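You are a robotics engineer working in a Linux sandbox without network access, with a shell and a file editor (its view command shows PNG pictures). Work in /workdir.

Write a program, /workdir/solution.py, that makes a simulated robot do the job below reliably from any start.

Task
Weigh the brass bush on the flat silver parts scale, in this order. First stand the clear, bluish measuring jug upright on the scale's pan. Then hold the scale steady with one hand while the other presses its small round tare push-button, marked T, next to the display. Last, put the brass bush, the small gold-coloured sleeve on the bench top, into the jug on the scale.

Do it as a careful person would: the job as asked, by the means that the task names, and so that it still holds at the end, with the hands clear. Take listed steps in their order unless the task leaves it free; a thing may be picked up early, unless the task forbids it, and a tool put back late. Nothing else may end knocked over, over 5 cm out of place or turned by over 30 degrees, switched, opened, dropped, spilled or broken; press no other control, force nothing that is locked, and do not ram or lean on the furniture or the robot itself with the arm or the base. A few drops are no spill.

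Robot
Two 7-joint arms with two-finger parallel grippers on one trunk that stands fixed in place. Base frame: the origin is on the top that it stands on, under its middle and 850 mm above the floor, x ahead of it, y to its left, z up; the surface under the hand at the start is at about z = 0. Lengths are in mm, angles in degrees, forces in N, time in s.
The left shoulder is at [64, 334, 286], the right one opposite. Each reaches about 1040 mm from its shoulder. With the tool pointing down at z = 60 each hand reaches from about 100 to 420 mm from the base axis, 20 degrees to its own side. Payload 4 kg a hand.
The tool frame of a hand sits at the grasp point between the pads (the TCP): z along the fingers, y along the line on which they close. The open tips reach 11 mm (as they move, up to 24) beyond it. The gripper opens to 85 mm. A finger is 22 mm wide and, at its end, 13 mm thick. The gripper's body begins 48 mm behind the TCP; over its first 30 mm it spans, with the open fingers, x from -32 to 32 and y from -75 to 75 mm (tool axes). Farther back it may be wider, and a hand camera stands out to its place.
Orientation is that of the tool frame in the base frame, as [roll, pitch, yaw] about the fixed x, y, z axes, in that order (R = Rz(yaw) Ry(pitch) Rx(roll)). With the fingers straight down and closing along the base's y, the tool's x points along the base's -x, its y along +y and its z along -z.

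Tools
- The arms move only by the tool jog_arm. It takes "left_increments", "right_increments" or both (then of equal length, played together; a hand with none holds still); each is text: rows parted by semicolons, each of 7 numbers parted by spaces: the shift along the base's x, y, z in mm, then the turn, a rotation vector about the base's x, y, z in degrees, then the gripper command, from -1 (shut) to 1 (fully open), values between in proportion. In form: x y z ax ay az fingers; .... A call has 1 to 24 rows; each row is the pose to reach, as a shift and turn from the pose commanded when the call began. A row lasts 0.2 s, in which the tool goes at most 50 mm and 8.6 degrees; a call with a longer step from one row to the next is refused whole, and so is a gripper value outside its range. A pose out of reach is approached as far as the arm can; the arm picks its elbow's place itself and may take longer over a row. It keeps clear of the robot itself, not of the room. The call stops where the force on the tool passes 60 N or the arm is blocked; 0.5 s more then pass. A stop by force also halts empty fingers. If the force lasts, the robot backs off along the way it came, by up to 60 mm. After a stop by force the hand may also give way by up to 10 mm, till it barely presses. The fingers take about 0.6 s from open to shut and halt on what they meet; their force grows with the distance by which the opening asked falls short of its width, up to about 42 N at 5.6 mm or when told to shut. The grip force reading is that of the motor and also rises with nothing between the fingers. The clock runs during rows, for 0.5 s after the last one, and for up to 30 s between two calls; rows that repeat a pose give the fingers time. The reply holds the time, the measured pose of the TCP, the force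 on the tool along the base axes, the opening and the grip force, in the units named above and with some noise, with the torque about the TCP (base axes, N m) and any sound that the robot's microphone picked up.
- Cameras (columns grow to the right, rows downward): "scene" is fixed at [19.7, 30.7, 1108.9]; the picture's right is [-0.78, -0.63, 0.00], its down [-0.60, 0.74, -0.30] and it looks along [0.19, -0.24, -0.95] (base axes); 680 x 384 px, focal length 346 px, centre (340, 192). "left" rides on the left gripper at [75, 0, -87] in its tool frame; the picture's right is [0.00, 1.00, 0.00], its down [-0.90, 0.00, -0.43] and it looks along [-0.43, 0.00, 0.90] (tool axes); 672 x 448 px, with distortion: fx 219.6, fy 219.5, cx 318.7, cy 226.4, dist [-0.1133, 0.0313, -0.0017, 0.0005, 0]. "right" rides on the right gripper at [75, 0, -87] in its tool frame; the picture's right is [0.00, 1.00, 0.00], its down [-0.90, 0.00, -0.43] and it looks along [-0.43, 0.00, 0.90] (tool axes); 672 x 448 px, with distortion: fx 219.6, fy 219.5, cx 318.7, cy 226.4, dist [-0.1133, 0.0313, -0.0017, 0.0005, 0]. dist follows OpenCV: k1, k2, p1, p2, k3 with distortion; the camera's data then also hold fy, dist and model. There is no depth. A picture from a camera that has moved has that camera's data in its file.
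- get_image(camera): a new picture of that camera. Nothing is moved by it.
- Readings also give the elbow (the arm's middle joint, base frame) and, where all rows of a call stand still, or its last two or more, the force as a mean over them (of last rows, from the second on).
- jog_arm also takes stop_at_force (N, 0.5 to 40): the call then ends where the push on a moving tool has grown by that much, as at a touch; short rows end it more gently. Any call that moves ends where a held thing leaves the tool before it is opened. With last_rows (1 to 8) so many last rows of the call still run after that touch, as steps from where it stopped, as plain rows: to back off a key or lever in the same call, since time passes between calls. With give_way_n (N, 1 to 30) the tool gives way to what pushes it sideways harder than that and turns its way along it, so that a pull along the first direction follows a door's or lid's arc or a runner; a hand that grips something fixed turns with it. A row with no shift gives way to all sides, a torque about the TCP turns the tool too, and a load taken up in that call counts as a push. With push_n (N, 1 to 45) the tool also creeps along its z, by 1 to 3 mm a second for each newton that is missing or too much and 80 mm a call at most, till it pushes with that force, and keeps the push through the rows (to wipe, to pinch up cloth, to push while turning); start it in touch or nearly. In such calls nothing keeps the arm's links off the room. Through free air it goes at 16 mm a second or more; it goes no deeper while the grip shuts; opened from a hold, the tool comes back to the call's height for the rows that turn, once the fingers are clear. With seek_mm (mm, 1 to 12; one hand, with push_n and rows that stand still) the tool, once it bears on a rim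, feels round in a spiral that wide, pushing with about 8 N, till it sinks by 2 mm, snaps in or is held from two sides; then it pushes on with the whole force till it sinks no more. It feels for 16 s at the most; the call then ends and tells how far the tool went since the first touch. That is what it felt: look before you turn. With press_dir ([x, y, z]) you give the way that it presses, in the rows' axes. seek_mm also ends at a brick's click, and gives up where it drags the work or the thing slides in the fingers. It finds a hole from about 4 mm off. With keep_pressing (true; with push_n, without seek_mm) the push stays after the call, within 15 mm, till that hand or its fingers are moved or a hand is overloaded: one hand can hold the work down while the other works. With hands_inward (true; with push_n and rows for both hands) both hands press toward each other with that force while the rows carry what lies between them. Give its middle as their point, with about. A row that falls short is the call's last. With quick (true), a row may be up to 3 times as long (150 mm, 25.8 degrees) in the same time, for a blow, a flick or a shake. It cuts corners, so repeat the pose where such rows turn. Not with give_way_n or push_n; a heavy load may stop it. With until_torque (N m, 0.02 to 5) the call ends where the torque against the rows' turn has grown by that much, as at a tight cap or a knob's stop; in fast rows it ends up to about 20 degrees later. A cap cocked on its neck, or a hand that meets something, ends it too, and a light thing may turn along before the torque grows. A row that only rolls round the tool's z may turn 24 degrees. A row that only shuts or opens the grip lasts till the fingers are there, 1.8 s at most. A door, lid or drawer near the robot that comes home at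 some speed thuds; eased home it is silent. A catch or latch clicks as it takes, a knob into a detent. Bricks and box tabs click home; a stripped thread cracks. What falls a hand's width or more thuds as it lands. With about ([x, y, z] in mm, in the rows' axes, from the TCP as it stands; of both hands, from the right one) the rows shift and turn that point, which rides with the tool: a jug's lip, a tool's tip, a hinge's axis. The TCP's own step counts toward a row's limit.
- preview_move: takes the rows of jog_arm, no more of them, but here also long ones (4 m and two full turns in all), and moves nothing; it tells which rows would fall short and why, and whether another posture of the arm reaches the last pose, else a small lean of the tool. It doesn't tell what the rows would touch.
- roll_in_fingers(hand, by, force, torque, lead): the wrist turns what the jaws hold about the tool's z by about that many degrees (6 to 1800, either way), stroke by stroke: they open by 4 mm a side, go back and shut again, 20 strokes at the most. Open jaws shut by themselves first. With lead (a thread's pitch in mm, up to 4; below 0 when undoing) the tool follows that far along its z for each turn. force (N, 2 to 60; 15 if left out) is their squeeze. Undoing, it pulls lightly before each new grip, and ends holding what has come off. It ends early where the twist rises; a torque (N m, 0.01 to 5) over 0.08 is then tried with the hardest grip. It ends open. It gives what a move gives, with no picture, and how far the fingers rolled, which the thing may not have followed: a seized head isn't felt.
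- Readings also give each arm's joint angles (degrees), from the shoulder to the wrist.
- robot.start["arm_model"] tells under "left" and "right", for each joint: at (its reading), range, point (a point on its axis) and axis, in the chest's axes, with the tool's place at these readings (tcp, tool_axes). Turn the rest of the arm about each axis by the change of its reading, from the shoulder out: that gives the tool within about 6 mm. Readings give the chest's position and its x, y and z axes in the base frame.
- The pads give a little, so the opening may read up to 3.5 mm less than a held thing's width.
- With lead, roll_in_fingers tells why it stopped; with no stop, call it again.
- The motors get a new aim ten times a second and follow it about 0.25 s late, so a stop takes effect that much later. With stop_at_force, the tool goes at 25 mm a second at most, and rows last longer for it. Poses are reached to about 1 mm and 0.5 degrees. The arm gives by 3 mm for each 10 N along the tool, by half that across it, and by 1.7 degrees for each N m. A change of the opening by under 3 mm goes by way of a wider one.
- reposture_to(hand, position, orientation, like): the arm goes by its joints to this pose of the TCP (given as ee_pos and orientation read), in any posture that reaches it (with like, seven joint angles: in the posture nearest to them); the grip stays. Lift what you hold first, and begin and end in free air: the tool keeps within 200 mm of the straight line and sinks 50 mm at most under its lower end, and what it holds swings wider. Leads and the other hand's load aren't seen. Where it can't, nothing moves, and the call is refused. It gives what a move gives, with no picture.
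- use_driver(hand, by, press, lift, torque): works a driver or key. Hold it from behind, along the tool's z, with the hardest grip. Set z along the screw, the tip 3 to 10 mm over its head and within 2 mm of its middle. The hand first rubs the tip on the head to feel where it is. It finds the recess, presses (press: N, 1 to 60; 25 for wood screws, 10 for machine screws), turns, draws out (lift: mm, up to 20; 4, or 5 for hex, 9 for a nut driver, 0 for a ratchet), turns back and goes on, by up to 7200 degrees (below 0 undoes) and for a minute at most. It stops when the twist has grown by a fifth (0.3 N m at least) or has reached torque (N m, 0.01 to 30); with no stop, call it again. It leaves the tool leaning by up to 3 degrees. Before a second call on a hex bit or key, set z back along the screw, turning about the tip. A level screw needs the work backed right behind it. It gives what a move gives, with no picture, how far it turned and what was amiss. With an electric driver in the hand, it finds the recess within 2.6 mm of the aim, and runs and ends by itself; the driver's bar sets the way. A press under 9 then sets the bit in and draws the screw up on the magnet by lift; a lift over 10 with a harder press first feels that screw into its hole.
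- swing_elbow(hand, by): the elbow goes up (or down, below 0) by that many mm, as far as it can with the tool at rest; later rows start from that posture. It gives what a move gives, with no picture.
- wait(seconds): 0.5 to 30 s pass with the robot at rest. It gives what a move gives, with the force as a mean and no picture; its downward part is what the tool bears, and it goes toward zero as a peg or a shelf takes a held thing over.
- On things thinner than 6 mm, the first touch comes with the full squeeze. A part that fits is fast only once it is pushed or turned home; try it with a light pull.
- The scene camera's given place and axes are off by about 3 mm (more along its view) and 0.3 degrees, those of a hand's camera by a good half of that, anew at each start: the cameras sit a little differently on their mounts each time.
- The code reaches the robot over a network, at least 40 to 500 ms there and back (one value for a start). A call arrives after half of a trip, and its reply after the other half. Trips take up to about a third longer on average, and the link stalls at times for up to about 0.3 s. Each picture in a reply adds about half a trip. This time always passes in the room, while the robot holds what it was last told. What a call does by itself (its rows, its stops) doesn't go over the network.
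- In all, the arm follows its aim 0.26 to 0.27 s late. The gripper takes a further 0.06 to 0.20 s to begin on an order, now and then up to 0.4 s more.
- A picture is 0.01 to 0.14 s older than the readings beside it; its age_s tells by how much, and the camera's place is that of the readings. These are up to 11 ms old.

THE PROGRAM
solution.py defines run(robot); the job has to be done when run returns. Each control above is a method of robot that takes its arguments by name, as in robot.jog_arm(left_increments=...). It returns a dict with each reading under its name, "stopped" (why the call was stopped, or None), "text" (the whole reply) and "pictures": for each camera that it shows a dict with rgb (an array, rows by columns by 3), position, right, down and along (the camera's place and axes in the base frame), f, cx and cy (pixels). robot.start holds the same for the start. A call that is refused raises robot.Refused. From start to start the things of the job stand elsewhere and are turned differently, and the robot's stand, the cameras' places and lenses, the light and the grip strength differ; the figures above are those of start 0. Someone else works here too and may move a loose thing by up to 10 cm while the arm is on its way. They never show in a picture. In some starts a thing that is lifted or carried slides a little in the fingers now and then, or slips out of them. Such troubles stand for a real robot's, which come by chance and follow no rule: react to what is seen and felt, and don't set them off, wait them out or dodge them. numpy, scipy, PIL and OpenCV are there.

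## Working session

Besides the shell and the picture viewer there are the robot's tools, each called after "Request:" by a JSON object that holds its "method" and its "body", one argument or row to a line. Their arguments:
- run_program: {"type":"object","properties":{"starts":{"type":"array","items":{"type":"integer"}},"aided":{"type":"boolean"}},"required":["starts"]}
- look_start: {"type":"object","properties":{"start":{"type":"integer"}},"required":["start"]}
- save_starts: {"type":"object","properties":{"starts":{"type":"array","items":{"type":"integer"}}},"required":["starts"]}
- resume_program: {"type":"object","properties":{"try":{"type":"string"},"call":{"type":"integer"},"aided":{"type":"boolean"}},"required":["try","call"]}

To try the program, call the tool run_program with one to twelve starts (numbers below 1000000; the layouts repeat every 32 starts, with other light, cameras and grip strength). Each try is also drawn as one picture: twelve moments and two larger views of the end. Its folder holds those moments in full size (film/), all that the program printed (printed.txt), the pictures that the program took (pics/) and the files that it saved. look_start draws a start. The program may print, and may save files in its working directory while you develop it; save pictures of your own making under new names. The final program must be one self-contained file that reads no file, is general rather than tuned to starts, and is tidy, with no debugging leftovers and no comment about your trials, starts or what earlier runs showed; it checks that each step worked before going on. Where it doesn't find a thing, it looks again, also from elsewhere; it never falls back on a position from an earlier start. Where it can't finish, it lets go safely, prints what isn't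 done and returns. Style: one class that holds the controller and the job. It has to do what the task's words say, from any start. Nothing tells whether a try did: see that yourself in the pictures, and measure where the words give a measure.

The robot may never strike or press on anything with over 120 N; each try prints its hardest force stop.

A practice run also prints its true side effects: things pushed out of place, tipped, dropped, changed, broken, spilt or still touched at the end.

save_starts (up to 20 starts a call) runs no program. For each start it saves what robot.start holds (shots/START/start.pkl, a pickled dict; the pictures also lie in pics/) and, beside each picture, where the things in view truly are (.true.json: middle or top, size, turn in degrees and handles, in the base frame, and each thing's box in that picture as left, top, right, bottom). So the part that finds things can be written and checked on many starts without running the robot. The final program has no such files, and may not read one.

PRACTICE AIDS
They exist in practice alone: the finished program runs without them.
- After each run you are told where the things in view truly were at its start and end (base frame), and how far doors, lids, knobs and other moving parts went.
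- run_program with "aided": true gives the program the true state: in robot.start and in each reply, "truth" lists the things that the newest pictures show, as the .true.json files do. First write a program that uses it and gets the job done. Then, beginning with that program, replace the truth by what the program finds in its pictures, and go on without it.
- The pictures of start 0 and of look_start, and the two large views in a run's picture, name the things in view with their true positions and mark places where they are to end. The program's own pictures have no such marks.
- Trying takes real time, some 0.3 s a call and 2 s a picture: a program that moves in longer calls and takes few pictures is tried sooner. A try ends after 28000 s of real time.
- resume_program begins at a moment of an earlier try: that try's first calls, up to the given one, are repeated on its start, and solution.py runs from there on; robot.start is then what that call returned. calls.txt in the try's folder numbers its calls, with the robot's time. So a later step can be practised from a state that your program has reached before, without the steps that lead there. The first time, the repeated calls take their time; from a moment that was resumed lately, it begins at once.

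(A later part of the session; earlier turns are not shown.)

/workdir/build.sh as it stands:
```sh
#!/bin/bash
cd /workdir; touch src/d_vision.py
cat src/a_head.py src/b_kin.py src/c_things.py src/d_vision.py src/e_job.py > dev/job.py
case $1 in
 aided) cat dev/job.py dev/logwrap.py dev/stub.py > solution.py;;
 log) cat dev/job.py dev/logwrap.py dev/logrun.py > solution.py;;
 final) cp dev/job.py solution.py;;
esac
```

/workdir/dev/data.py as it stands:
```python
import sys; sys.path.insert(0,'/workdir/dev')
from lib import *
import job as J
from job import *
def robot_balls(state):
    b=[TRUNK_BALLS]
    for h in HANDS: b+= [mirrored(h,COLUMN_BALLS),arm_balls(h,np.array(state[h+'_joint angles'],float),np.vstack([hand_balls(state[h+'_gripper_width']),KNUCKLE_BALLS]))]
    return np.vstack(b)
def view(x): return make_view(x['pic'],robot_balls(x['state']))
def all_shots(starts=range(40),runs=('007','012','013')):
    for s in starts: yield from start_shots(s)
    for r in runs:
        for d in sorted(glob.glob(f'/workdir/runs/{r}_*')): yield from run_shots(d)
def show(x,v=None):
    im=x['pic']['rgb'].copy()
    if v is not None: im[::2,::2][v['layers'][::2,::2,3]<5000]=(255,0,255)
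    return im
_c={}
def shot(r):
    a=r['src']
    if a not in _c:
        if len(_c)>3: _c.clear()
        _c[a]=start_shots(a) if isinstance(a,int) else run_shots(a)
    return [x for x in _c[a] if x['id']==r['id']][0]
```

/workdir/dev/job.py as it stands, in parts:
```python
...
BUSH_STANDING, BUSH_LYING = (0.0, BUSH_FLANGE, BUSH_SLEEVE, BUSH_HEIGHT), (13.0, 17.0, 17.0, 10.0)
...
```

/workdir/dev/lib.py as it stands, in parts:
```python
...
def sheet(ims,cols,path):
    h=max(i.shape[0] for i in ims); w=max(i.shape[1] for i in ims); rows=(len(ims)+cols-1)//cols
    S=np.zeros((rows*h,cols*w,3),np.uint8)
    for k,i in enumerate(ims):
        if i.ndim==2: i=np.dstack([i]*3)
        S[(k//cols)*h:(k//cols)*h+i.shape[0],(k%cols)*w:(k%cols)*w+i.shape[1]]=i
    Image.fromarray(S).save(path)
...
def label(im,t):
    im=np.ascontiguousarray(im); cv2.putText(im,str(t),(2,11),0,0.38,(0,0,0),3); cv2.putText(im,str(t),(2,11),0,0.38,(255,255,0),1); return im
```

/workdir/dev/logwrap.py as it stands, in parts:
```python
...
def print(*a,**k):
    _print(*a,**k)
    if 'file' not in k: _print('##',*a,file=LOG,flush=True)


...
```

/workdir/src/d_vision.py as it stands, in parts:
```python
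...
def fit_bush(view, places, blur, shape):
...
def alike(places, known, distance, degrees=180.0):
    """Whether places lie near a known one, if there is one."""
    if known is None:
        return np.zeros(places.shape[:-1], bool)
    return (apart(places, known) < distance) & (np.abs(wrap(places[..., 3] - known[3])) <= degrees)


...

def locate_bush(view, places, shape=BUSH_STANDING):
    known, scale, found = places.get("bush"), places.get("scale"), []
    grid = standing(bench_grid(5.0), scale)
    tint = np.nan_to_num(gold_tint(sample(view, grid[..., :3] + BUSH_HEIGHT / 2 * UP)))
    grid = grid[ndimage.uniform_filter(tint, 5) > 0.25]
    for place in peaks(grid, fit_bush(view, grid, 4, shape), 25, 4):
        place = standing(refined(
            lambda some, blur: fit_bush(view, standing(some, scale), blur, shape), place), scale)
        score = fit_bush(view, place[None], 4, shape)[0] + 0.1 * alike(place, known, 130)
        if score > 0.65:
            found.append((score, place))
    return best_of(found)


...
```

View /workdir/dev/a.png

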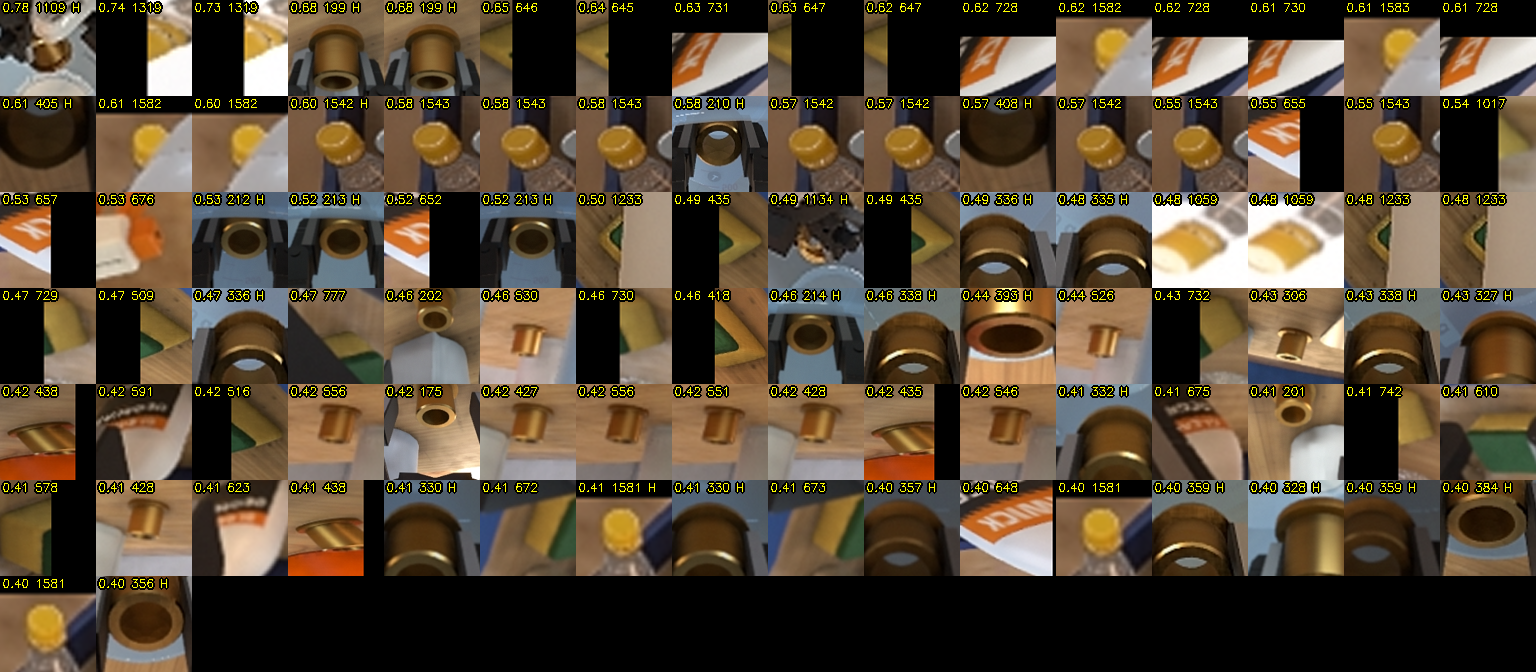

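```bash
cd /workdir; cp -r src src_v7; python3 - <<'E'
p='src/d_vision.py'; s=open(p).read()
old='''def locate_bush(view, places, shape=BUSH_STANDING):
    known, scale, found'''
new='''def locate_bush(view, places, shape=BUSH_STANDING):
    """The bush's place; a poorer fit will do near where it was, most of all if seen from close by."""
    known, scale, found'''
assert old in s; s=s.replace(old,new)
old='''        score = fit_bush(view, place[None], 4, shape)[0] + 0.1 * alike(place, known, 130)
        if score > 0.65:
'''
new='''        score = fit_bush(view, place[None], 4, shape)[0] + 0.1 * alike(place, known, 130)
        unmoved = alike(place, known, 12) and np.linalg.norm(place[:3] - view["position"]) < 300
        if score > (0.5 if unmoved else 0.65):
'''
assert old in s; s=s.replace(old,new)
open(p,'w').write(s)
E
./build.sh none; cd dev; OMP_NUM_THREADS=1 python3 t17.py | sed 's/edge,body.*\] \[.*\] \(None\|\[\)/ \1/'; cat > t19.py <<'E'
from data import *
R=pickle.load(open('c1.pkl','rb'))+pickle.load(open('c2.pkl','rb'))
F=sorted([r for r in R if 12<=r['err']<40 and 0.4<r['score']<0.55 and r['dist']<300 and not r['lying']],key=lambda r:-r['score'])
F+=sorted([r for r in R if 12<=r['err'] and 0.4<r['score']<0.55 and r['dist']<300 and r['lying'] and r['true'][2]<25],key=lambda r:-r['score'])[:60]
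print(len(F))
ims=[label(r['im'],'%.2f e%d %s%s'%(r['score'],r['err'],'H' if r['true'][2]>25 else '','L' if r['lying'] else '')) for r in F]
sheet(ims,16,'a.png')
E
python3 t19.py
```

```text
[314. 426.   0.   0.]
106_right [3.  0.7] 0.48  [317.3 427.3   0.    0. ]
112_right [3.  0.8] 0.45  [315.8 426.5   0.    0. ]
118_right [3.  0.8] 0.45  [317.2 427.2   0.    0. ]
124_left [ 2.3 -3.7] 0.79  [316.7 422.6   0.    0. ]
130_right [ 0.7 -2.1] 0.67  [315.  424.2   0.    0. ]
134_right [2.3 1.5] 0.45  [316.5 427.3   0.    0. ]
150_right [ 3. -3.] 0.61  [317.2 422.8   0.    0. ]
154_right [2.3 1.5] 0.45  [316.5 428.    0.    0. ]
174_right [1.5 0.8] 0.51  [315.8 427.3   0.    0. ]
193_right [0.8 1.5] 0.53  [315.  427.5   0.    0. ]
208_right [2.3 3.7] 0.7  [313.4 422.8   0.    0. ]
212_right [-0.8 -0.8] 0.9  [313.5 425.    0.    0. ]
214_right [0. 0.] 0.91  [314. 426.   0.   0.]
47
```

View /workdir/dev/a.png

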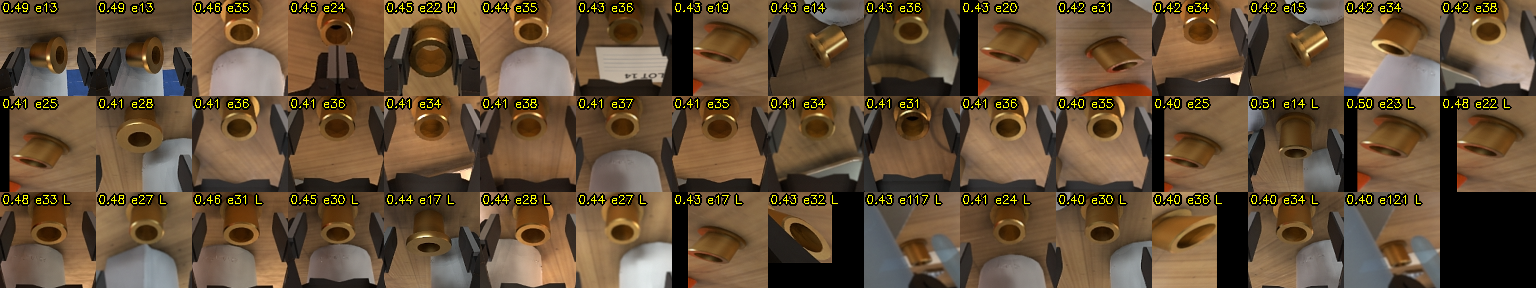

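```bash
cd /workdir; ./build.sh final; cp solution.py dev/final_f.py; diff dev/final_e.py solution.py; awk 'length>102' solution.py | head; md5sum solution.py
```

```text
645a646
>     """The bush's place; a poorer fit will do near where it was, most of all if seen from close by."""
654c655,656
<         if score > 0.65:
---
>         unmoved = alike(place, known, 12) and np.linalg.norm(place[:3] - view["position"]) < 300
>         if score > (0.5 if unmoved else 0.65):
568f7ee21b6235764ab2c4f853bb3f4b  solution.py
```

Request:
{"method": "run_program", "body": {
  "starts": [5144,6144,6145,6146,6147,6148,6149,6150,6151,6152,6153,6154]
}}

```text
start 5144: the program ran to its end; ended at 259 s after 107 calls; force stops 1, the hardest at 60 N; side effects: none; picture: runs/066_start5144/film.png
truly, at the start (base frame, mm): measuring jug middle [274.0, -362.0, 73.0], turned -166.0 degrees; parts scale pan top [210.0, 109.0, 18.0], turned -114.0 degrees; parts scale middle [194.0, 116.0, 9.0], turned -114.0 degrees; parts scale tare button middle [93.0, 101.0, 19.0], slid to -0.0 (shut 0.0, open 2.0); brass bush middle [331.0, 375.0, 16.0], turned 129.0 degrees; jug top [288.0, -358.0, 4.0], turned -166.0 degrees; spray degreaser trigger middle [657.0, 64.0, 225.0], turned to -0.0 degrees (shut 0.0, open 20.0); steel parts dish middle [460.0, -170.0, 21.0], turned -90.0 degrees; inspection card middle [430.0, 250.0, 1.0], turned -90.0 degrees; rubber stamp middle [530.0, 50.0, 39.0], turned -90.0 degrees; washer middle [510.0, -300.0, 1.0], turned -90.0 degrees; ten millimetre gauge block middle [540.0, 161.0, 5.0], turned -83.0 degrees; twenty millimetre gauge block middle [540.0, 209.0, 5.0], turned -87.0 degrees; washer middle [521.0, -334.0, 1.0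], turned -90.0 degrees; nut middle [615.0, -142.0, 18.0], turned -121.0 degrees; washer middle [622.0, -173.0, 15.0], turned 128.0 degrees
truly, at the end (base frame, mm): measuring jug middle [223.0, 103.0, 91.0], turned -22.0 degrees; parts scale pan top [210.0, 109.0, 18.0], turned -114.0 degrees; parts scale middle [194.0, 116.0, 9.0], turned -114.0 degrees; brass bush middle [209.0, 117.0, 38.0], turned -31.0 degrees; jug top [209.0, 108.0, 22.0], turned -22.0 degrees; orange blank middle [330.0, 510.0, 69.0], turned 30.0 degrees; lid middle [670.0, -520.0, 210.0], turned -90.0 degrees; green plug gauge middle [520.0, 490.0, 64.0], turned -90.0 degrees; red plug gauge middle [540.0, 390.0, 64.0], turned -90.0 degrees; microfibre cloth middle [342.0, -592.0, 3.0]; sponge middle [535.0, -530.0, 16.0]; washer middle [510.0, -368.0, 1.0], turned -90.0 degrees
truly, parts that move: parts scale tare button slides from 0 (shut) to 2 (open) mm: -0 at the start, -0 to 1.6 on the way, -0 at the end; spray degreaser trigger turns from 0 (shut) to 20 (open) degrees: -0 at the start, -0 to -0 on the way, -0 at the end
Setback: the jug is not where it was seen before.
Done.

start 6144: the program ran to its end; ended at 373 s after 159 calls; force stops 1, the hardest at 60 N; side effects: none; picture: runs/066_start6144/film.png
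truly, at the start (base frame, mm): measuring jug middle [323.0, -461.0, 73.0], turned -11.0 degrees; parts scale pan top [213.0, -67.0, 18.0], turned -101.0 degrees; parts scale middle [195.0, -63.0, 9.0], turned -101.0 degrees; parts scale tare button middle [100.0, -100.0, 19.0], slid to -0.0 (shut 0.0, open 2.0); brass bush middle [131.0, 180.0, 16.0], turned 55.0 degrees; jug top [309.0, -458.0, 4.0], turned -11.0 degrees; spray degreaser trigger middle [657.0, -36.0, 225.0], turned to -0.0 degrees (shut 0.0, open 20.0); lid middle [670.0, -620.0, 210.0], turned -90.0 degrees; spray degreaser middle [670.0, -70.0, 135.0], turned -70.0 degrees; rubber stamp middle [530.0, -50.0, 39.0], turned -90.0 degrees; ten millimetre gauge block middle [540.0, 61.0, 5.0], turned -83.0 degrees; washer middle [510.0, -468.0, 1.0], turned -90.0 degrees; washer middle [521.0, -434.0, 1.0], turned -90.0 degrees; washer middle [510.0, -400.0, 1.0], turned -90.0 degrees; twenty millimetre gauge block middle [540.0, 109.0, 5.0], turned -87.0 degrees
truly, at the end (base frame, mm): measuring jug middle [216.0, -55.0, 91.0], turned 50.0 degrees; parts scale pan top [213.0, -63.0, 18.0], turned -100.0 degrees; parts scale middle [195.0, -60.0, 9.0], turned -100.0 degrees; parts scale tare button middle [101.0, -100.0, 19.0], slid to -0.0 (shut 0.0, open 2.0); brass bush middle [204.0, -68.0, 38.0], turned 24.0 degrees; jug top [207.0, -66.0, 22.0], turned 50.0 degrees; orange blank middle [330.0, 410.0, 69.0], turned 30.0 degrees; orange blank middle [330.0, 670.0, 69.0], turned 70.0 degrees; green plug gauge middle [520.0, 390.0, 64.0], turned -90.0 degrees; lid middle [670.0, -620.0, 210.0], turned -90.0 degrees; washer middle [510.0, -468.0, 1.0], turned -90.0 degrees; orange blank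 middle [522.0, 682.0, 73.0], turned -10.0 degrees; washer middle [510.0, -400.0, 1.0], turned -90.0 degrees; washer middle [521.0, -434.0, 1.0], turned -90.0 degrees; red plug gauge middle [540.0, 290.0, 64.0], turned -90.0 degrees; steel parts dish middle [460.0, -270.0, 21.0], turned -90.0 degrees
truly, parts that move: parts scale tare button slides from 0 (shut) to 2 (open) mm: -0 at the start, -0 to 1.6 on the way, -0 at the end; spray degreaser trigger turns from 0 (shut) to 20 (open) degrees: -0 at the start, -0 to -0 on the way, -0 at the end; right bench drawer slides from 0 (shut) to 380 (open) mm: 0 at the start, 0 to 0 on the way, 0 at the end
Setback: the jug met something on its way.
Setback: the bush slipped out of the right hand.
Setback: the bush slipped out of the right hand.
Done.

start 6145: the program ran to its end; ended at 224 s after 114 calls; force stops 0; side effects: none; picture: runs/066_start6145/film.png
truly, at the start (base frame, mm): measuring jug middle [254.0, -61.0, 73.0], turned 111.0 degrees; parts scale pan top [220.0, -611.0, 18.0], turned 103.0 degrees; parts scale middle [237.0, -607.0, 9.0], turned 103.0 degrees; parts scale tare button middle [309.0, -534.0, 19.0], slid to -0.0 (shut 0.0, open 2.0); brass bush middle [51.0, -711.0, 16.0], turned 96.0 degrees; jug top [259.0, -75.0, 4.0], turned 111.0 degrees
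truly, at the end (base frame, mm): measuring jug middle [206.0, -608.0, 91.0], turned 161.0 degrees; parts scale pan top [220.0, -611.0, 18.0], turned 103.0 degrees; parts scale middle [237.0, -607.0, 9.0], turned 103.0 degrees; parts scale tare button middle [309.0, -534.0, 19.0], slid to -0.0 (shut 0.0, open 2.0); brass bush middle [223.0, -614.0, 38.0], turned 119.0 degrees; jug top [219.0, -612.0, 22.0], turned 161.0 degrees
truly, parts that move: parts scale tare button slides from 0 (shut) to 2 (open) mm: -0 at the start, -0 to 2 on the way, -0 at the end; right bench drawer slides from 0 (shut) to 380 (open) mm: 0 at the start, 0 to 0 on the way, 0 at the end; left bench drawer slides from 0 (shut) to 380 (open) mm: 0 at the start, 0 to 0 on the way, 0 at the end
Setback: the bush slipped out of the right hand.
Done.

start 6146: the program ran to its end; ended at 250 s after 122 calls; force stops 0; side effects: none; picture: runs/066_start6146/film.png
truly, at the start (base frame, mm): measuring jug middle [203.0, -180.0, 73.0], turned 150.0 degrees; parts scale pan top [263.0, -551.0, 18.0], turned 133.0 degrees; parts scale middle [276.0, -539.0, 9.0], turned 133.0 degrees; parts scale tare button middle [301.0, -440.0, 19.0], slid to -0.0 (shut 0.0, open 2.0); brass bush middle [45.0, -637.0, 16.0], turned -132.0 degrees; jug top [216.0, -187.0, 4.0], turned 150.0 degrees
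truly, at the end (base frame, mm): measuring jug middle [243.0, -553.0, 91.0], turned 169.0 degrees; parts scale pan top [263.0, -556.0, 18.0], turned 136.0 degrees; parts scale middle [276.0, -544.0, 9.0], turned 136.0 degrees; parts scale tare button middle [296.0, -444.0, 19.0], slid to -0.0 (shut 0.0, open 2.0); brass bush middle [263.0, -559.0, 38.0], turned -36.0 degrees; jug top [258.0, -555.0, 22.0], turned 169.0 degrees
truly, parts that move: parts scale tare button slides from 0 (shut) to 2 (open) mm: -0 at the start, -0 to 1.2 on the way, -0 at the end; right bench drawer slides from 0 (shut) to 380 (open) mm: 0 at the start, 0 to 0 on the way, 0 at the end; left bench drawer slides from 0 (shut) to 380 (open) mm: 0 at the start, 0 to 0 on the way, 0 at the end
Setback: the jug has slid down in the fingers.
Done.

start 6147: the program ran to its end; ended at 192 s after 88 calls; force stops 0; side effects: none; picture: runs/066_start6147/film.png
truly, at the start (base frame, mm): measuring jug middle [132.0, 94.0, 73.0], turned -92.0 degrees; parts scale pan top [171.0, -119.0, 18.0], turned 93.0 degrees; parts scale middle [189.0, -118.0, 9.0], turned 93.0 degrees; parts scale tare button middle [272.0, -59.0, 19.0], slid to -0.0 (shut 0.0, open 2.0); brass bush middle [243.0, -268.0, 16.0], turned -43.0 degrees; jug top [133.0, 109.0, 4.0], turned -92.0 degrees
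truly, at the end (base frame, mm): measuring jug middle [157.0, -126.0, 91.0], turned -151.0 degrees; parts scale pan top [171.0, -119.0, 18.0], turned 93.0 degrees; parts scale middle [189.0, -118.0, 9.0], turned 93.0 degrees; parts scale tare button middle [272.0, -59.0, 19.0], slid to -0.0 (shut 0.0, open 2.0); brass bush middle [172.0, -120.0, 38.0], turned -70.0 degrees; jug top [170.0, -119.0, 22.0], turned -151.0 degrees
truly, parts that move: parts scale tare button slides from 0 (shut) to 2 (open) mm: -0 at the start, -0 to 1.5 on the way, -0 at the end
Done.

start 6148: the program ran to its end; ended at 184 s after 92 calls; force stops 0; side effects: none; picture: runs/066_start6148/film.png
truly, at the start (base frame, mm): measuring jug middle [271.0, 232.0, 73.0], turned 27.0 degrees; parts scale pan top [188.0, -105.0, 18.0], turned 124.0 degrees; parts scale middle [203.0, -95.0, 9.0], turned 124.0 degrees; parts scale tare button middle [243.0, -1.0, 19.0], slid to -0.0 (shut 0.0, open 2.0); brass bush middle [177.0, -293.0, 16.0], turned 134.0 degrees; jug top [258.0, 225.0, 4.0], turned 27.0 degrees
truly, at the end (base frame, mm): measuring jug middle [186.0, -120.0, 91.0], turned -83.0 degrees; parts scale pan top [188.0, -105.0, 18.0], turned 124.0 degrees; parts scale middle [203.0, -95.0, 9.0], turned 124.0 degrees; parts scale tare button middle [243.0, -1.0, 19.0], slid to -0.0 (shut 0.0, open 2.0); brass bush middle [188.0, -104.0, 38.0], turned 172.0 degrees; jug top [184.0, -105.0, 22.0], turned -83.0 degrees
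truly, parts that move: parts scale tare button slides from 0 (shut) to 2 (open) mm: -0 at the start, -0 to 1.6 on the way, -0 at the end
Done.

start 6149: the program ran to its end; ended at 220 s after 100 calls; force stops 0; side effects: none; picture: runs/066_start6149/film.png
truly, at the start (base frame, mm): measuring jug middle [177.0, -61.0, 73.0], turned 26.0 degrees; parts scale pan top [267.0, 135.0, 18.0], turned -90.0 degrees; parts scale middle [249.0, 135.0, 9.0], turned -90.0 degrees; parts scale tare button middle [163.0, 80.0, 19.0], slid to -0.0 (shut 0.0, open 2.0); brass bush middle [404.0, 177.0, 16.0], turned -88.0 degrees; jug top [164.0, -67.0, 4.0], turned 26.0 degrees; red plug gauge middle [540.0, 440.0, 64.0], turned -90.0 degrees; green plug gauge middle [520.0, 540.0, 64.0], turned -90.0 degrees; orange blank middle [330.0, 560.0, 69.0], turned 30.0 degrees; grey blank middle [670.0, 520.0, 69.0], turned -90.0 degrees; fifty millimetre gauge block middle [540.0, 355.0, 5.0], turned -95.0 degrees; spray degreaser trigger middle [657.0, 114.0, 225.0], turned to -0.0 degrees (shut 0.0, open 20.0); inspection card middle [430.0, 300.0, 1.0], turned -90.0 degrees; thirty millimetre gauge block middle [540.0, 307.0, 5.0], turned -91.0 degrees; twenty millimetre gauge block middle [540.0, 259.0, 5.0], turned -87.0 degrees; steel setting ring middle [650.0, 280.0, 11.0], turned -90.0 degrees
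truly, at the end (base frame, mm): measuring jug middle [279.0, 136.0, 91.0], turned -1.0 degrees; parts scale pan top [267.0, 135.0, 18.0], turned -90.0 degrees; parts scale middle [249.0, 135.0, 9.0], turned -90.0 degrees; parts scale tare button middle [163.0, 80.0, 19.0], slid to -0.0 (shut 0.0, open 2.0); brass bush middle [263.0, 143.0, 38.0], turned -52.0 degrees; jug top [264.0, 136.0, 22.0], turned -1.0 degrees; orange blank middle [330.0, 560.0, 69.0], turned 30.0 degrees; microfibre cloth middle [342.0, -542.0, 3.0]; green plug gauge middle [520.0, 540.0, 64.0], turned -90.0 degrees; red plug gauge middle [540.0, 440.0, 64.0], turned -90.0 degrees; sponge middle [535.0, -480.0, 16.0]; inspection card middle [430.0, 300.0, 1.0], turned -90.0 degrees; aluminium slug middle [550.0, -600.0, 30.0], turned -90.0 degrees; water bottle middle [670.0, -470.0, 107.0], turned -90.0 degrees
truly, parts that move: parts scale tare button slides from 0 (shut) to 2 (open) mm: -0 at the start, -0 to 1.6 on the way, -0 at the end; spray degreaser trigger turns from 0 (shut) to 20 (open) degrees: -0 at the start, -0 to -0 on the way, -0 at the end; right bench drawer slides from 0 (shut) to 380 (open) mm: 0 at the start, 0 to 0 on the way, 0 at the end
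Setback: a move was refused: it found no way there; nothing moved.
Setback: a move was refused: it found no way there; nothing moved.
Done.

start 6150: the program ran to its end; ended at 178 s after 92 calls; force stops 0; side effects: none; picture: runs/066_start6150/film.png
truly, at the start (base frame, mm): measuring jug middle [179.0, 86.0, 73.0], turned -132.0 degrees; parts scale pan top [262.0, 347.0, 18.0], turned -83.0 degrees; parts scale middle [244.0, 345.0, 9.0], turned -83.0 degrees; parts scale tare button middle [165.0, 280.0, 19.0], slid to -0.0 (shut 0.0, open 2.0); brass bush middle [75.0, 593.0, 16.0], turned -1.0 degrees; jug top [189.0, 97.0, 4.0], turned -132.0 degrees; inspection card middle [430.0, 550.0, 1.0], turned -90.0 degrees; lid middle [670.0, -220.0, 210.0], turned -90.0 degrees; spray degreaser trigger middle [658.0, 364.0, 225.0], turned to -0.0 degrees (shut 0.0, open 20.0); red plug gauge middle [540.0, 690.0, 64.0], turned -90.0 degrees; orange blank middle [330.0, 810.0, 69.0], turned 30.0 degrees; steel parts dish middle [460.0, 130.0, 21.0], turned -90.0 degrees; washer middle [510.0, 0.0, 1.0], turned -90.0 degrees; fifty millimetre gauge block middle [540.0, 605.0, 5.0], turned -95.0 degrees; thirty millimetre gauge block middle [540.0, 557.0, 5.0], turned -91.0 degrees; washer middle [521.0, -34.0, 1.0], turned -90.0 degrees
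truly, at the end (base frame, mm): measuring jug middle [268.0, 361.0, 91.0], turned 66.0 degrees; parts scale pan top [262.0, 347.0, 18.0], turned -83.0 degrees; parts scale middle [244.0, 345.0, 9.0], turned -83.0 degrees; parts scale tare button middle [165.0, 280.0, 19.0], slid to -0.0 (shut 0.0, open 2.0); brass bush middle [244.0, 355.0, 38.0], turned -158.0 degrees; jug top [262.0, 348.0, 22.0], turned 66.0 degrees; spray degreaser trigger middle [658.0, 364.0, 225.0], turned to -0.0 degrees (shut 0.0, open 20.0); inspection card middle [430.0, 550.0, 1.0], turned -90.0 degrees; rubber stamp middle [530.0, 350.0, 39.0], turned -90.0 degrees; microfibre cloth middle [342.0, -292.0, 3.0]; aluminium slug middle [550.0, -350.0, 30.0], turned -90.0 degrees; ten millimetre gauge block middle [540.0, 461.0, 5.0], turned -83.0 degrees; twenty millimetre gauge block middle [540.0, 509.0, 5.0], turned -87.0 degrees; aluminium slug middle [586.0, -405.0, 30.0], turned -90.0 degrees; lid middle [670.0, -220.0, 210.0], turned -90.0 degrees; thirty millimetre gauge block middle [540.0, 557.0, 5.0], turned -91.0 degrees
truly, parts that move: parts scale tare button slides from 0 (shut) to 2 (open) mm: -0 at the start, -0 to 1.5 on the way, -0 at the end; spray degreaser trigger turns from 0 (shut) to 20 (open) degrees: -0 at the start, -0 to -0 on the way, -0 at the end; left bench drawer slides from 0 (shut) to 380 (open) mm: 0 at the start, 0 to 0 on the way, 0 at the end
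Done.

start 6151: the program ran to its end; ended at 173 s after 88 calls; force stops 0; side effects: none; picture: runs/066_start6151/film.png
truly, at the start (base frame, mm): measuring jug middle [257.0, -280.0, 73.0], turned -37.0 degrees; parts scale pan top [216.0, -69.0, 18.0], turned -95.0 degrees; parts scale middle [198.0, -68.0, 9.0], turned -95.0 degrees; parts scale tare button middle [108.0, -116.0, 19.0], slid to -0.0 (shut 0.0, open 2.0); brass bush middle [84.0, 159.0, 16.0], turned -102.0 degrees; jug top [245.0, -271.0, 4.0], turned -37.0 degrees; spray degreaser trigger middle [657.0, 14.0, 225.0], turned to -0.0 degrees (shut 0.0, open 20.0); lid middle [670.0, -570.0, 210.0], turned -90.0 degrees; spray degreaser middle [670.0, -20.0, 135.0], turned -70.0 degrees; washer middle [510.0, -418.0, 1.0], turned -90.0 degrees; rubber stamp middle [530.0, 0.0, 39.0], turned -90.0 degrees; sponge middle [535.0, -580.0, 16.0]; washer middle [521.0, -384.0, 1.0], turned -90.0 degrees; water bottle middle [670.0, -570.0, 107.0], turned -90.0 degrees; washer middle [510.0, -350.0, 1.0], turned -90.0 degrees; microfibre cloth middle [342.0, -642.0, 3.0]
truly, at the end (base frame, mm): measuring jug middle [233.0, -72.0, 91.0], turned -4.0 degrees; parts scale pan top [216.0, -69.0, 18.0], turned -95.0 degrees; parts scale middle [198.0, -68.0, 9.0], turned -95.0 degrees; parts scale tare button middle [108.0, -116.0, 19.0], slid to -0.0 (shut 0.0, open 2.0); brass bush middle [216.0, -70.0, 38.0], turned 150.0 degrees; jug top [219.0, -71.0, 22.0], turned -4.0 degrees; orange blank middle [330.0, 460.0, 69.0], turned 30.0 degrees; green plug gauge middle [520.0, 440.0, 64.0], turned -90.0 degrees; orange blank middle [330.0, 720.0, 69.0], turned 70.0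 degrees; red plug gauge middle [540.0, 340.0, 64.0], turned -90.0 degrees; washer middle [510.0, -418.0, 1.0], turned -90.0 degrees; microfibre cloth middle [342.0, -642.0, 3.0]; washer middle [521.0, -384.0, 1.0], turned -90.0 degrees; sponge middle [535.0, -580.0, 16.0]; washer middle [510.0, -350.0, 1.0], turned -90.0 degrees
truly, parts that move: parts scale tare button slides from 0 (shut) to 2 (open) mm: -0 at the start, -0 to 1.6 on the way, -0 at the end; spray degreaser trigger turns from 0 (shut) to 20 (open) degrees: -0 at the start, -0 to -0 on the way, -0 at the end; right bench drawer slides from 0 (shut) to 380 (open) mm: 0 at the start, 0 to 0 on the way, 0 at the end
Done.

start 6152: the program ran to its end; ended at 211 s after 106 calls; force stops 0; side effects: none; picture: runs/066_start6152/film.png
truly, at the start (base frame, mm): measuring jug middle [195.0, -590.0, 73.0], turned 35.0 degrees; parts scale pan top [137.0, -155.0, 18.0], turned -92.0 degrees; parts scale middle [119.0, -154.0, 9.0], turned -92.0 degrees; parts scale tare button middle [31.0, -206.0, 19.0], slid to -0.0 (shut 0.0, open 2.0); brass bush middle [291.0, -29.0, 16.0], turned 78.0 degrees; jug top [183.0, -598.0, 4.0], turned 35.0 degrees; spray degreaser trigger middle [607.0, -186.0, 225.0], turned to -0.0 degrees (shut 0.0, open 20.0)
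truly, at the end (base frame, mm): measuring jug middle [124.0, -160.0, 91.0], turned -152.0 degrees; parts scale pan top [137.0, -155.0, 18.0], turned -92.0 degrees; parts scale middle [119.0, -154.0, 9.0], turned -92.0 degrees; parts scale tare button middle [31.0, -206.0, 19.0], slid to -0.0 (shut 0.0, open 2.0); brass bush middle [140.0, -151.0, 38.0], turned 22.0 degrees; jug top [137.0, -153.0, 22.0], turned -152.0 degrees; orange blank middle [280.0, 520.0, 69.0], turned 70.0 degrees; orange blank middle [472.0, 532.0, 73.0], turned -10.0 degrees; orange blank middle [280.0, 260.0, 69.0], turned 30.0 degrees; steel parts dish middle [410.0, -420.0, 21.0], turned -90.0 degrees; spray degreaser trigger middle [607.0, -186.0, 225.0], turned to -0.0 degrees (shut 0.0, open 20.0); orange blank middle [600.0, 535.0, 73.0], turned -90.0 degrees; orange blank middle [605.0, 405.0, 73.0], turned -50.0 degrees; washer middle [460.0, -550.0, 1.0], turned -90.0 degrees; washer middle [471.0, -584.0, 1.0], turned -90.0 degrees; grey parts tray middle [540.0, 470.0, 18.0], turned -89.0 degrees
truly, parts that move: parts scale tare button slides from 0 (shut) to 2 (open) mm: -0 at the start, -0 to 1.7 on the way, -0 at the end; spray degreaser trigger turns from 0 (shut) to 20 (open) degrees: -0 at the start, -0 to -0 on the way, -0 at the end
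Done.

start 6153: the program ran to its end; ended at 202 s after 95 calls; force stops 0; side effects: none; picture: runs/066_start6153/film.png
truly, at the start (base frame, mm): measuring jug middle [234.0, -311.0, 73.0], turned 8.0 degrees; parts scale pan top [221.0, -91.0, 18.0], turned -107.0 degrees; parts scale middle [204.0, -86.0, 9.0], turned -107.0 degrees; parts scale tare button middle [106.0, -113.0, 19.0], slid to -0.0 (shut 0.0, open 2.0); brass bush middle [134.0, 267.0, 16.0], turned -122.0 degrees; jug top [220.0, -313.0, 4.0], turned 8.0 degrees; spray degreaser trigger middle [657.0, -136.0, 225.0], turned to -0.0 degrees (shut 0.0, open 20.0); lid middle [670.0, -720.0, 210.0], turned -90.0 degrees; steel parts dish middle [460.0, -370.0, 21.0], turned -90.0 degrees; washer middle [510.0, -500.0, 1.0], turned -90.0 degrees; washer middle [521.0, -534.0, 1.0], turned -90.0 degrees; washer middle [510.0, -568.0, 1.0], turned -90.0 degrees
truly, at the end (base frame, mm): measuring jug middle [235.0, -88.0, 91.0], turned 12.0 degrees; parts scale pan top [221.0, -91.0, 18.0], turned -107.0 degrees; parts scale middle [204.0, -86.0, 9.0], turned -107.0 degrees; parts scale tare button middle [106.0, -113.0, 19.0], slid to -0.0 (shut 0.0, open 2.0); brass bush middle [226.0, -116.0, 38.0], turned -159.0 degrees; jug top [221.0, -91.0, 22.0], turned 12.0 degrees; orange blank middle [330.0, 570.0, 69.0], turned 70.0 degrees; orange blank middle [330.0, 310.0, 69.0], turned 30.0 degrees; orange blank middle [522.0, 582.0, 73.0], turned -10.0 degrees; steel parts dish middle [460.0, -370.0, 21.0], turned -90.0 degrees; washer middle [510.0, -500.0, 1.0], turned -90.0 degrees; green plug gauge middle [520.0, 290.0, 64.0], turned -90.0 degrees; washer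 middle [521.0, -534.0, 1.0], turned -90.0 degrees; washer middle [510.0, -568.0, 1.0], turned -90.0 degrees; orange blank middle [655.0, 455.0, 73.0], turned -50.0 degrees
truly, parts that move: parts scale tare button slides from 0 (shut) to 2 (open) mm: -0 at the start, -0 to 1.7 on the way, -0 at the end; spray degreaser trigger turns from 0 (shut) to 20 (open) degrees: -0 at the start, -0 to -0 on the way, -0 at the end; left bench drawer slides from 0 (shut) to 380 (open) mm: 0 at the start, 0 to 0 on the way, 0 at the end
Done.

start 6154: the program ran to its end; ended at 215 s after 104 calls; force stops 0; side effects: none; picture: runs/066_start6154/film.png
truly, at the start (base frame, mm): measuring jug middle [244.0, -67.0, 73.0], turned -134.0 degrees; parts scale pan top [267.0, 135.0, 18.0], turned -90.0 degrees; parts scale middle [249.0, 135.0, 9.0], turned -90.0 degrees; parts scale tare button middle [163.0, 80.0, 19.0], slid to -0.0 (shut 0.0, open 2.0); brass bush middle [102.0, 239.0, 16.0], turned -175.0 degrees; jug top [254.0, -56.0, 4.0], turned -134.0 degrees; spray degreaser trigger middle [657.0, 114.0, 225.0], turned to -0.0 degrees (shut 0.0, open 20.0); steel parts dish middle [460.0, -120.0, 21.0], turned -90.0 degrees; rubber stamp middle [530.0, 100.0, 39.0], turned -90.0 degrees; spray degreaser middle [670.0, 80.0, 135.0], turned -70.0 degrees; nut middle [615.0, -92.0, 18.0], turned -121.0 degrees; wing nut middle [634.0, -68.0, 24.0], turned -157.0 degrees; washer middle [622.0, -122.0, 15.0], turned 128.0 degrees; ten millimetre gauge block middle [540.0, 211.0, 5.0], turned -83.0 degrees; bolt middle [648.0, -98.0, 23.0], turned 90.0 degrees; steel parts dish middle [650.0, -100.0, 21.0], turned -90.0 degrees
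truly, at the end (base frame, mm): measuring jug middle [281.0, 126.0, 91.0], turned -28.0 degrees; parts scale pan top [267.0, 135.0, 18.0], turned -90.0 degrees; parts scale middle [249.0, 135.0, 9.0], turned -90.0 degrees; parts scale tare button middle [163.0, 80.0, 19.0], slid to -0.0 (shut 0.0, open 2.0); brass bush middle [268.0, 140.0, 38.0], turned -56.0 degrees; jug top [268.0, 133.0, 22.0], turned -28.0 degrees; orange blank middle [330.0, 560.0, 69.0], turned 30.0 degrees; lid middle [670.0, -470.0, 210.0], turned -90.0 degrees; microfibre cloth middle [342.0, -542.0, 3.0]; green plug gauge middle [520.0, 540.0, 64.0], turned -90.0 degrees; red plug gauge middle [540.0, 440.0, 64.0], turned -90.0 degrees; sponge middle [535.0, -480.0, 16.0]; inspection card middle [430.0, 300.0, 1.0], turned -90.0 degrees; aluminium slug middle [550.0, -600.0, 30.0], turned -90.0 degrees; water bottle middle [670.0, -470.0, 107.0], turned -90.0 degrees
truly, parts that move: parts scale tare button slides from 0 (shut) to 2 (open) mm: -0 at the start, -0 to 1.5 on the way, -0 at the end; spray degreaser trigger turns from 0 (shut) to 20 (open) degrees: -0 at the start, -0 to -0 on the way, -0 at the end
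Setback: the jug is not where it was seen before.
Done.
```

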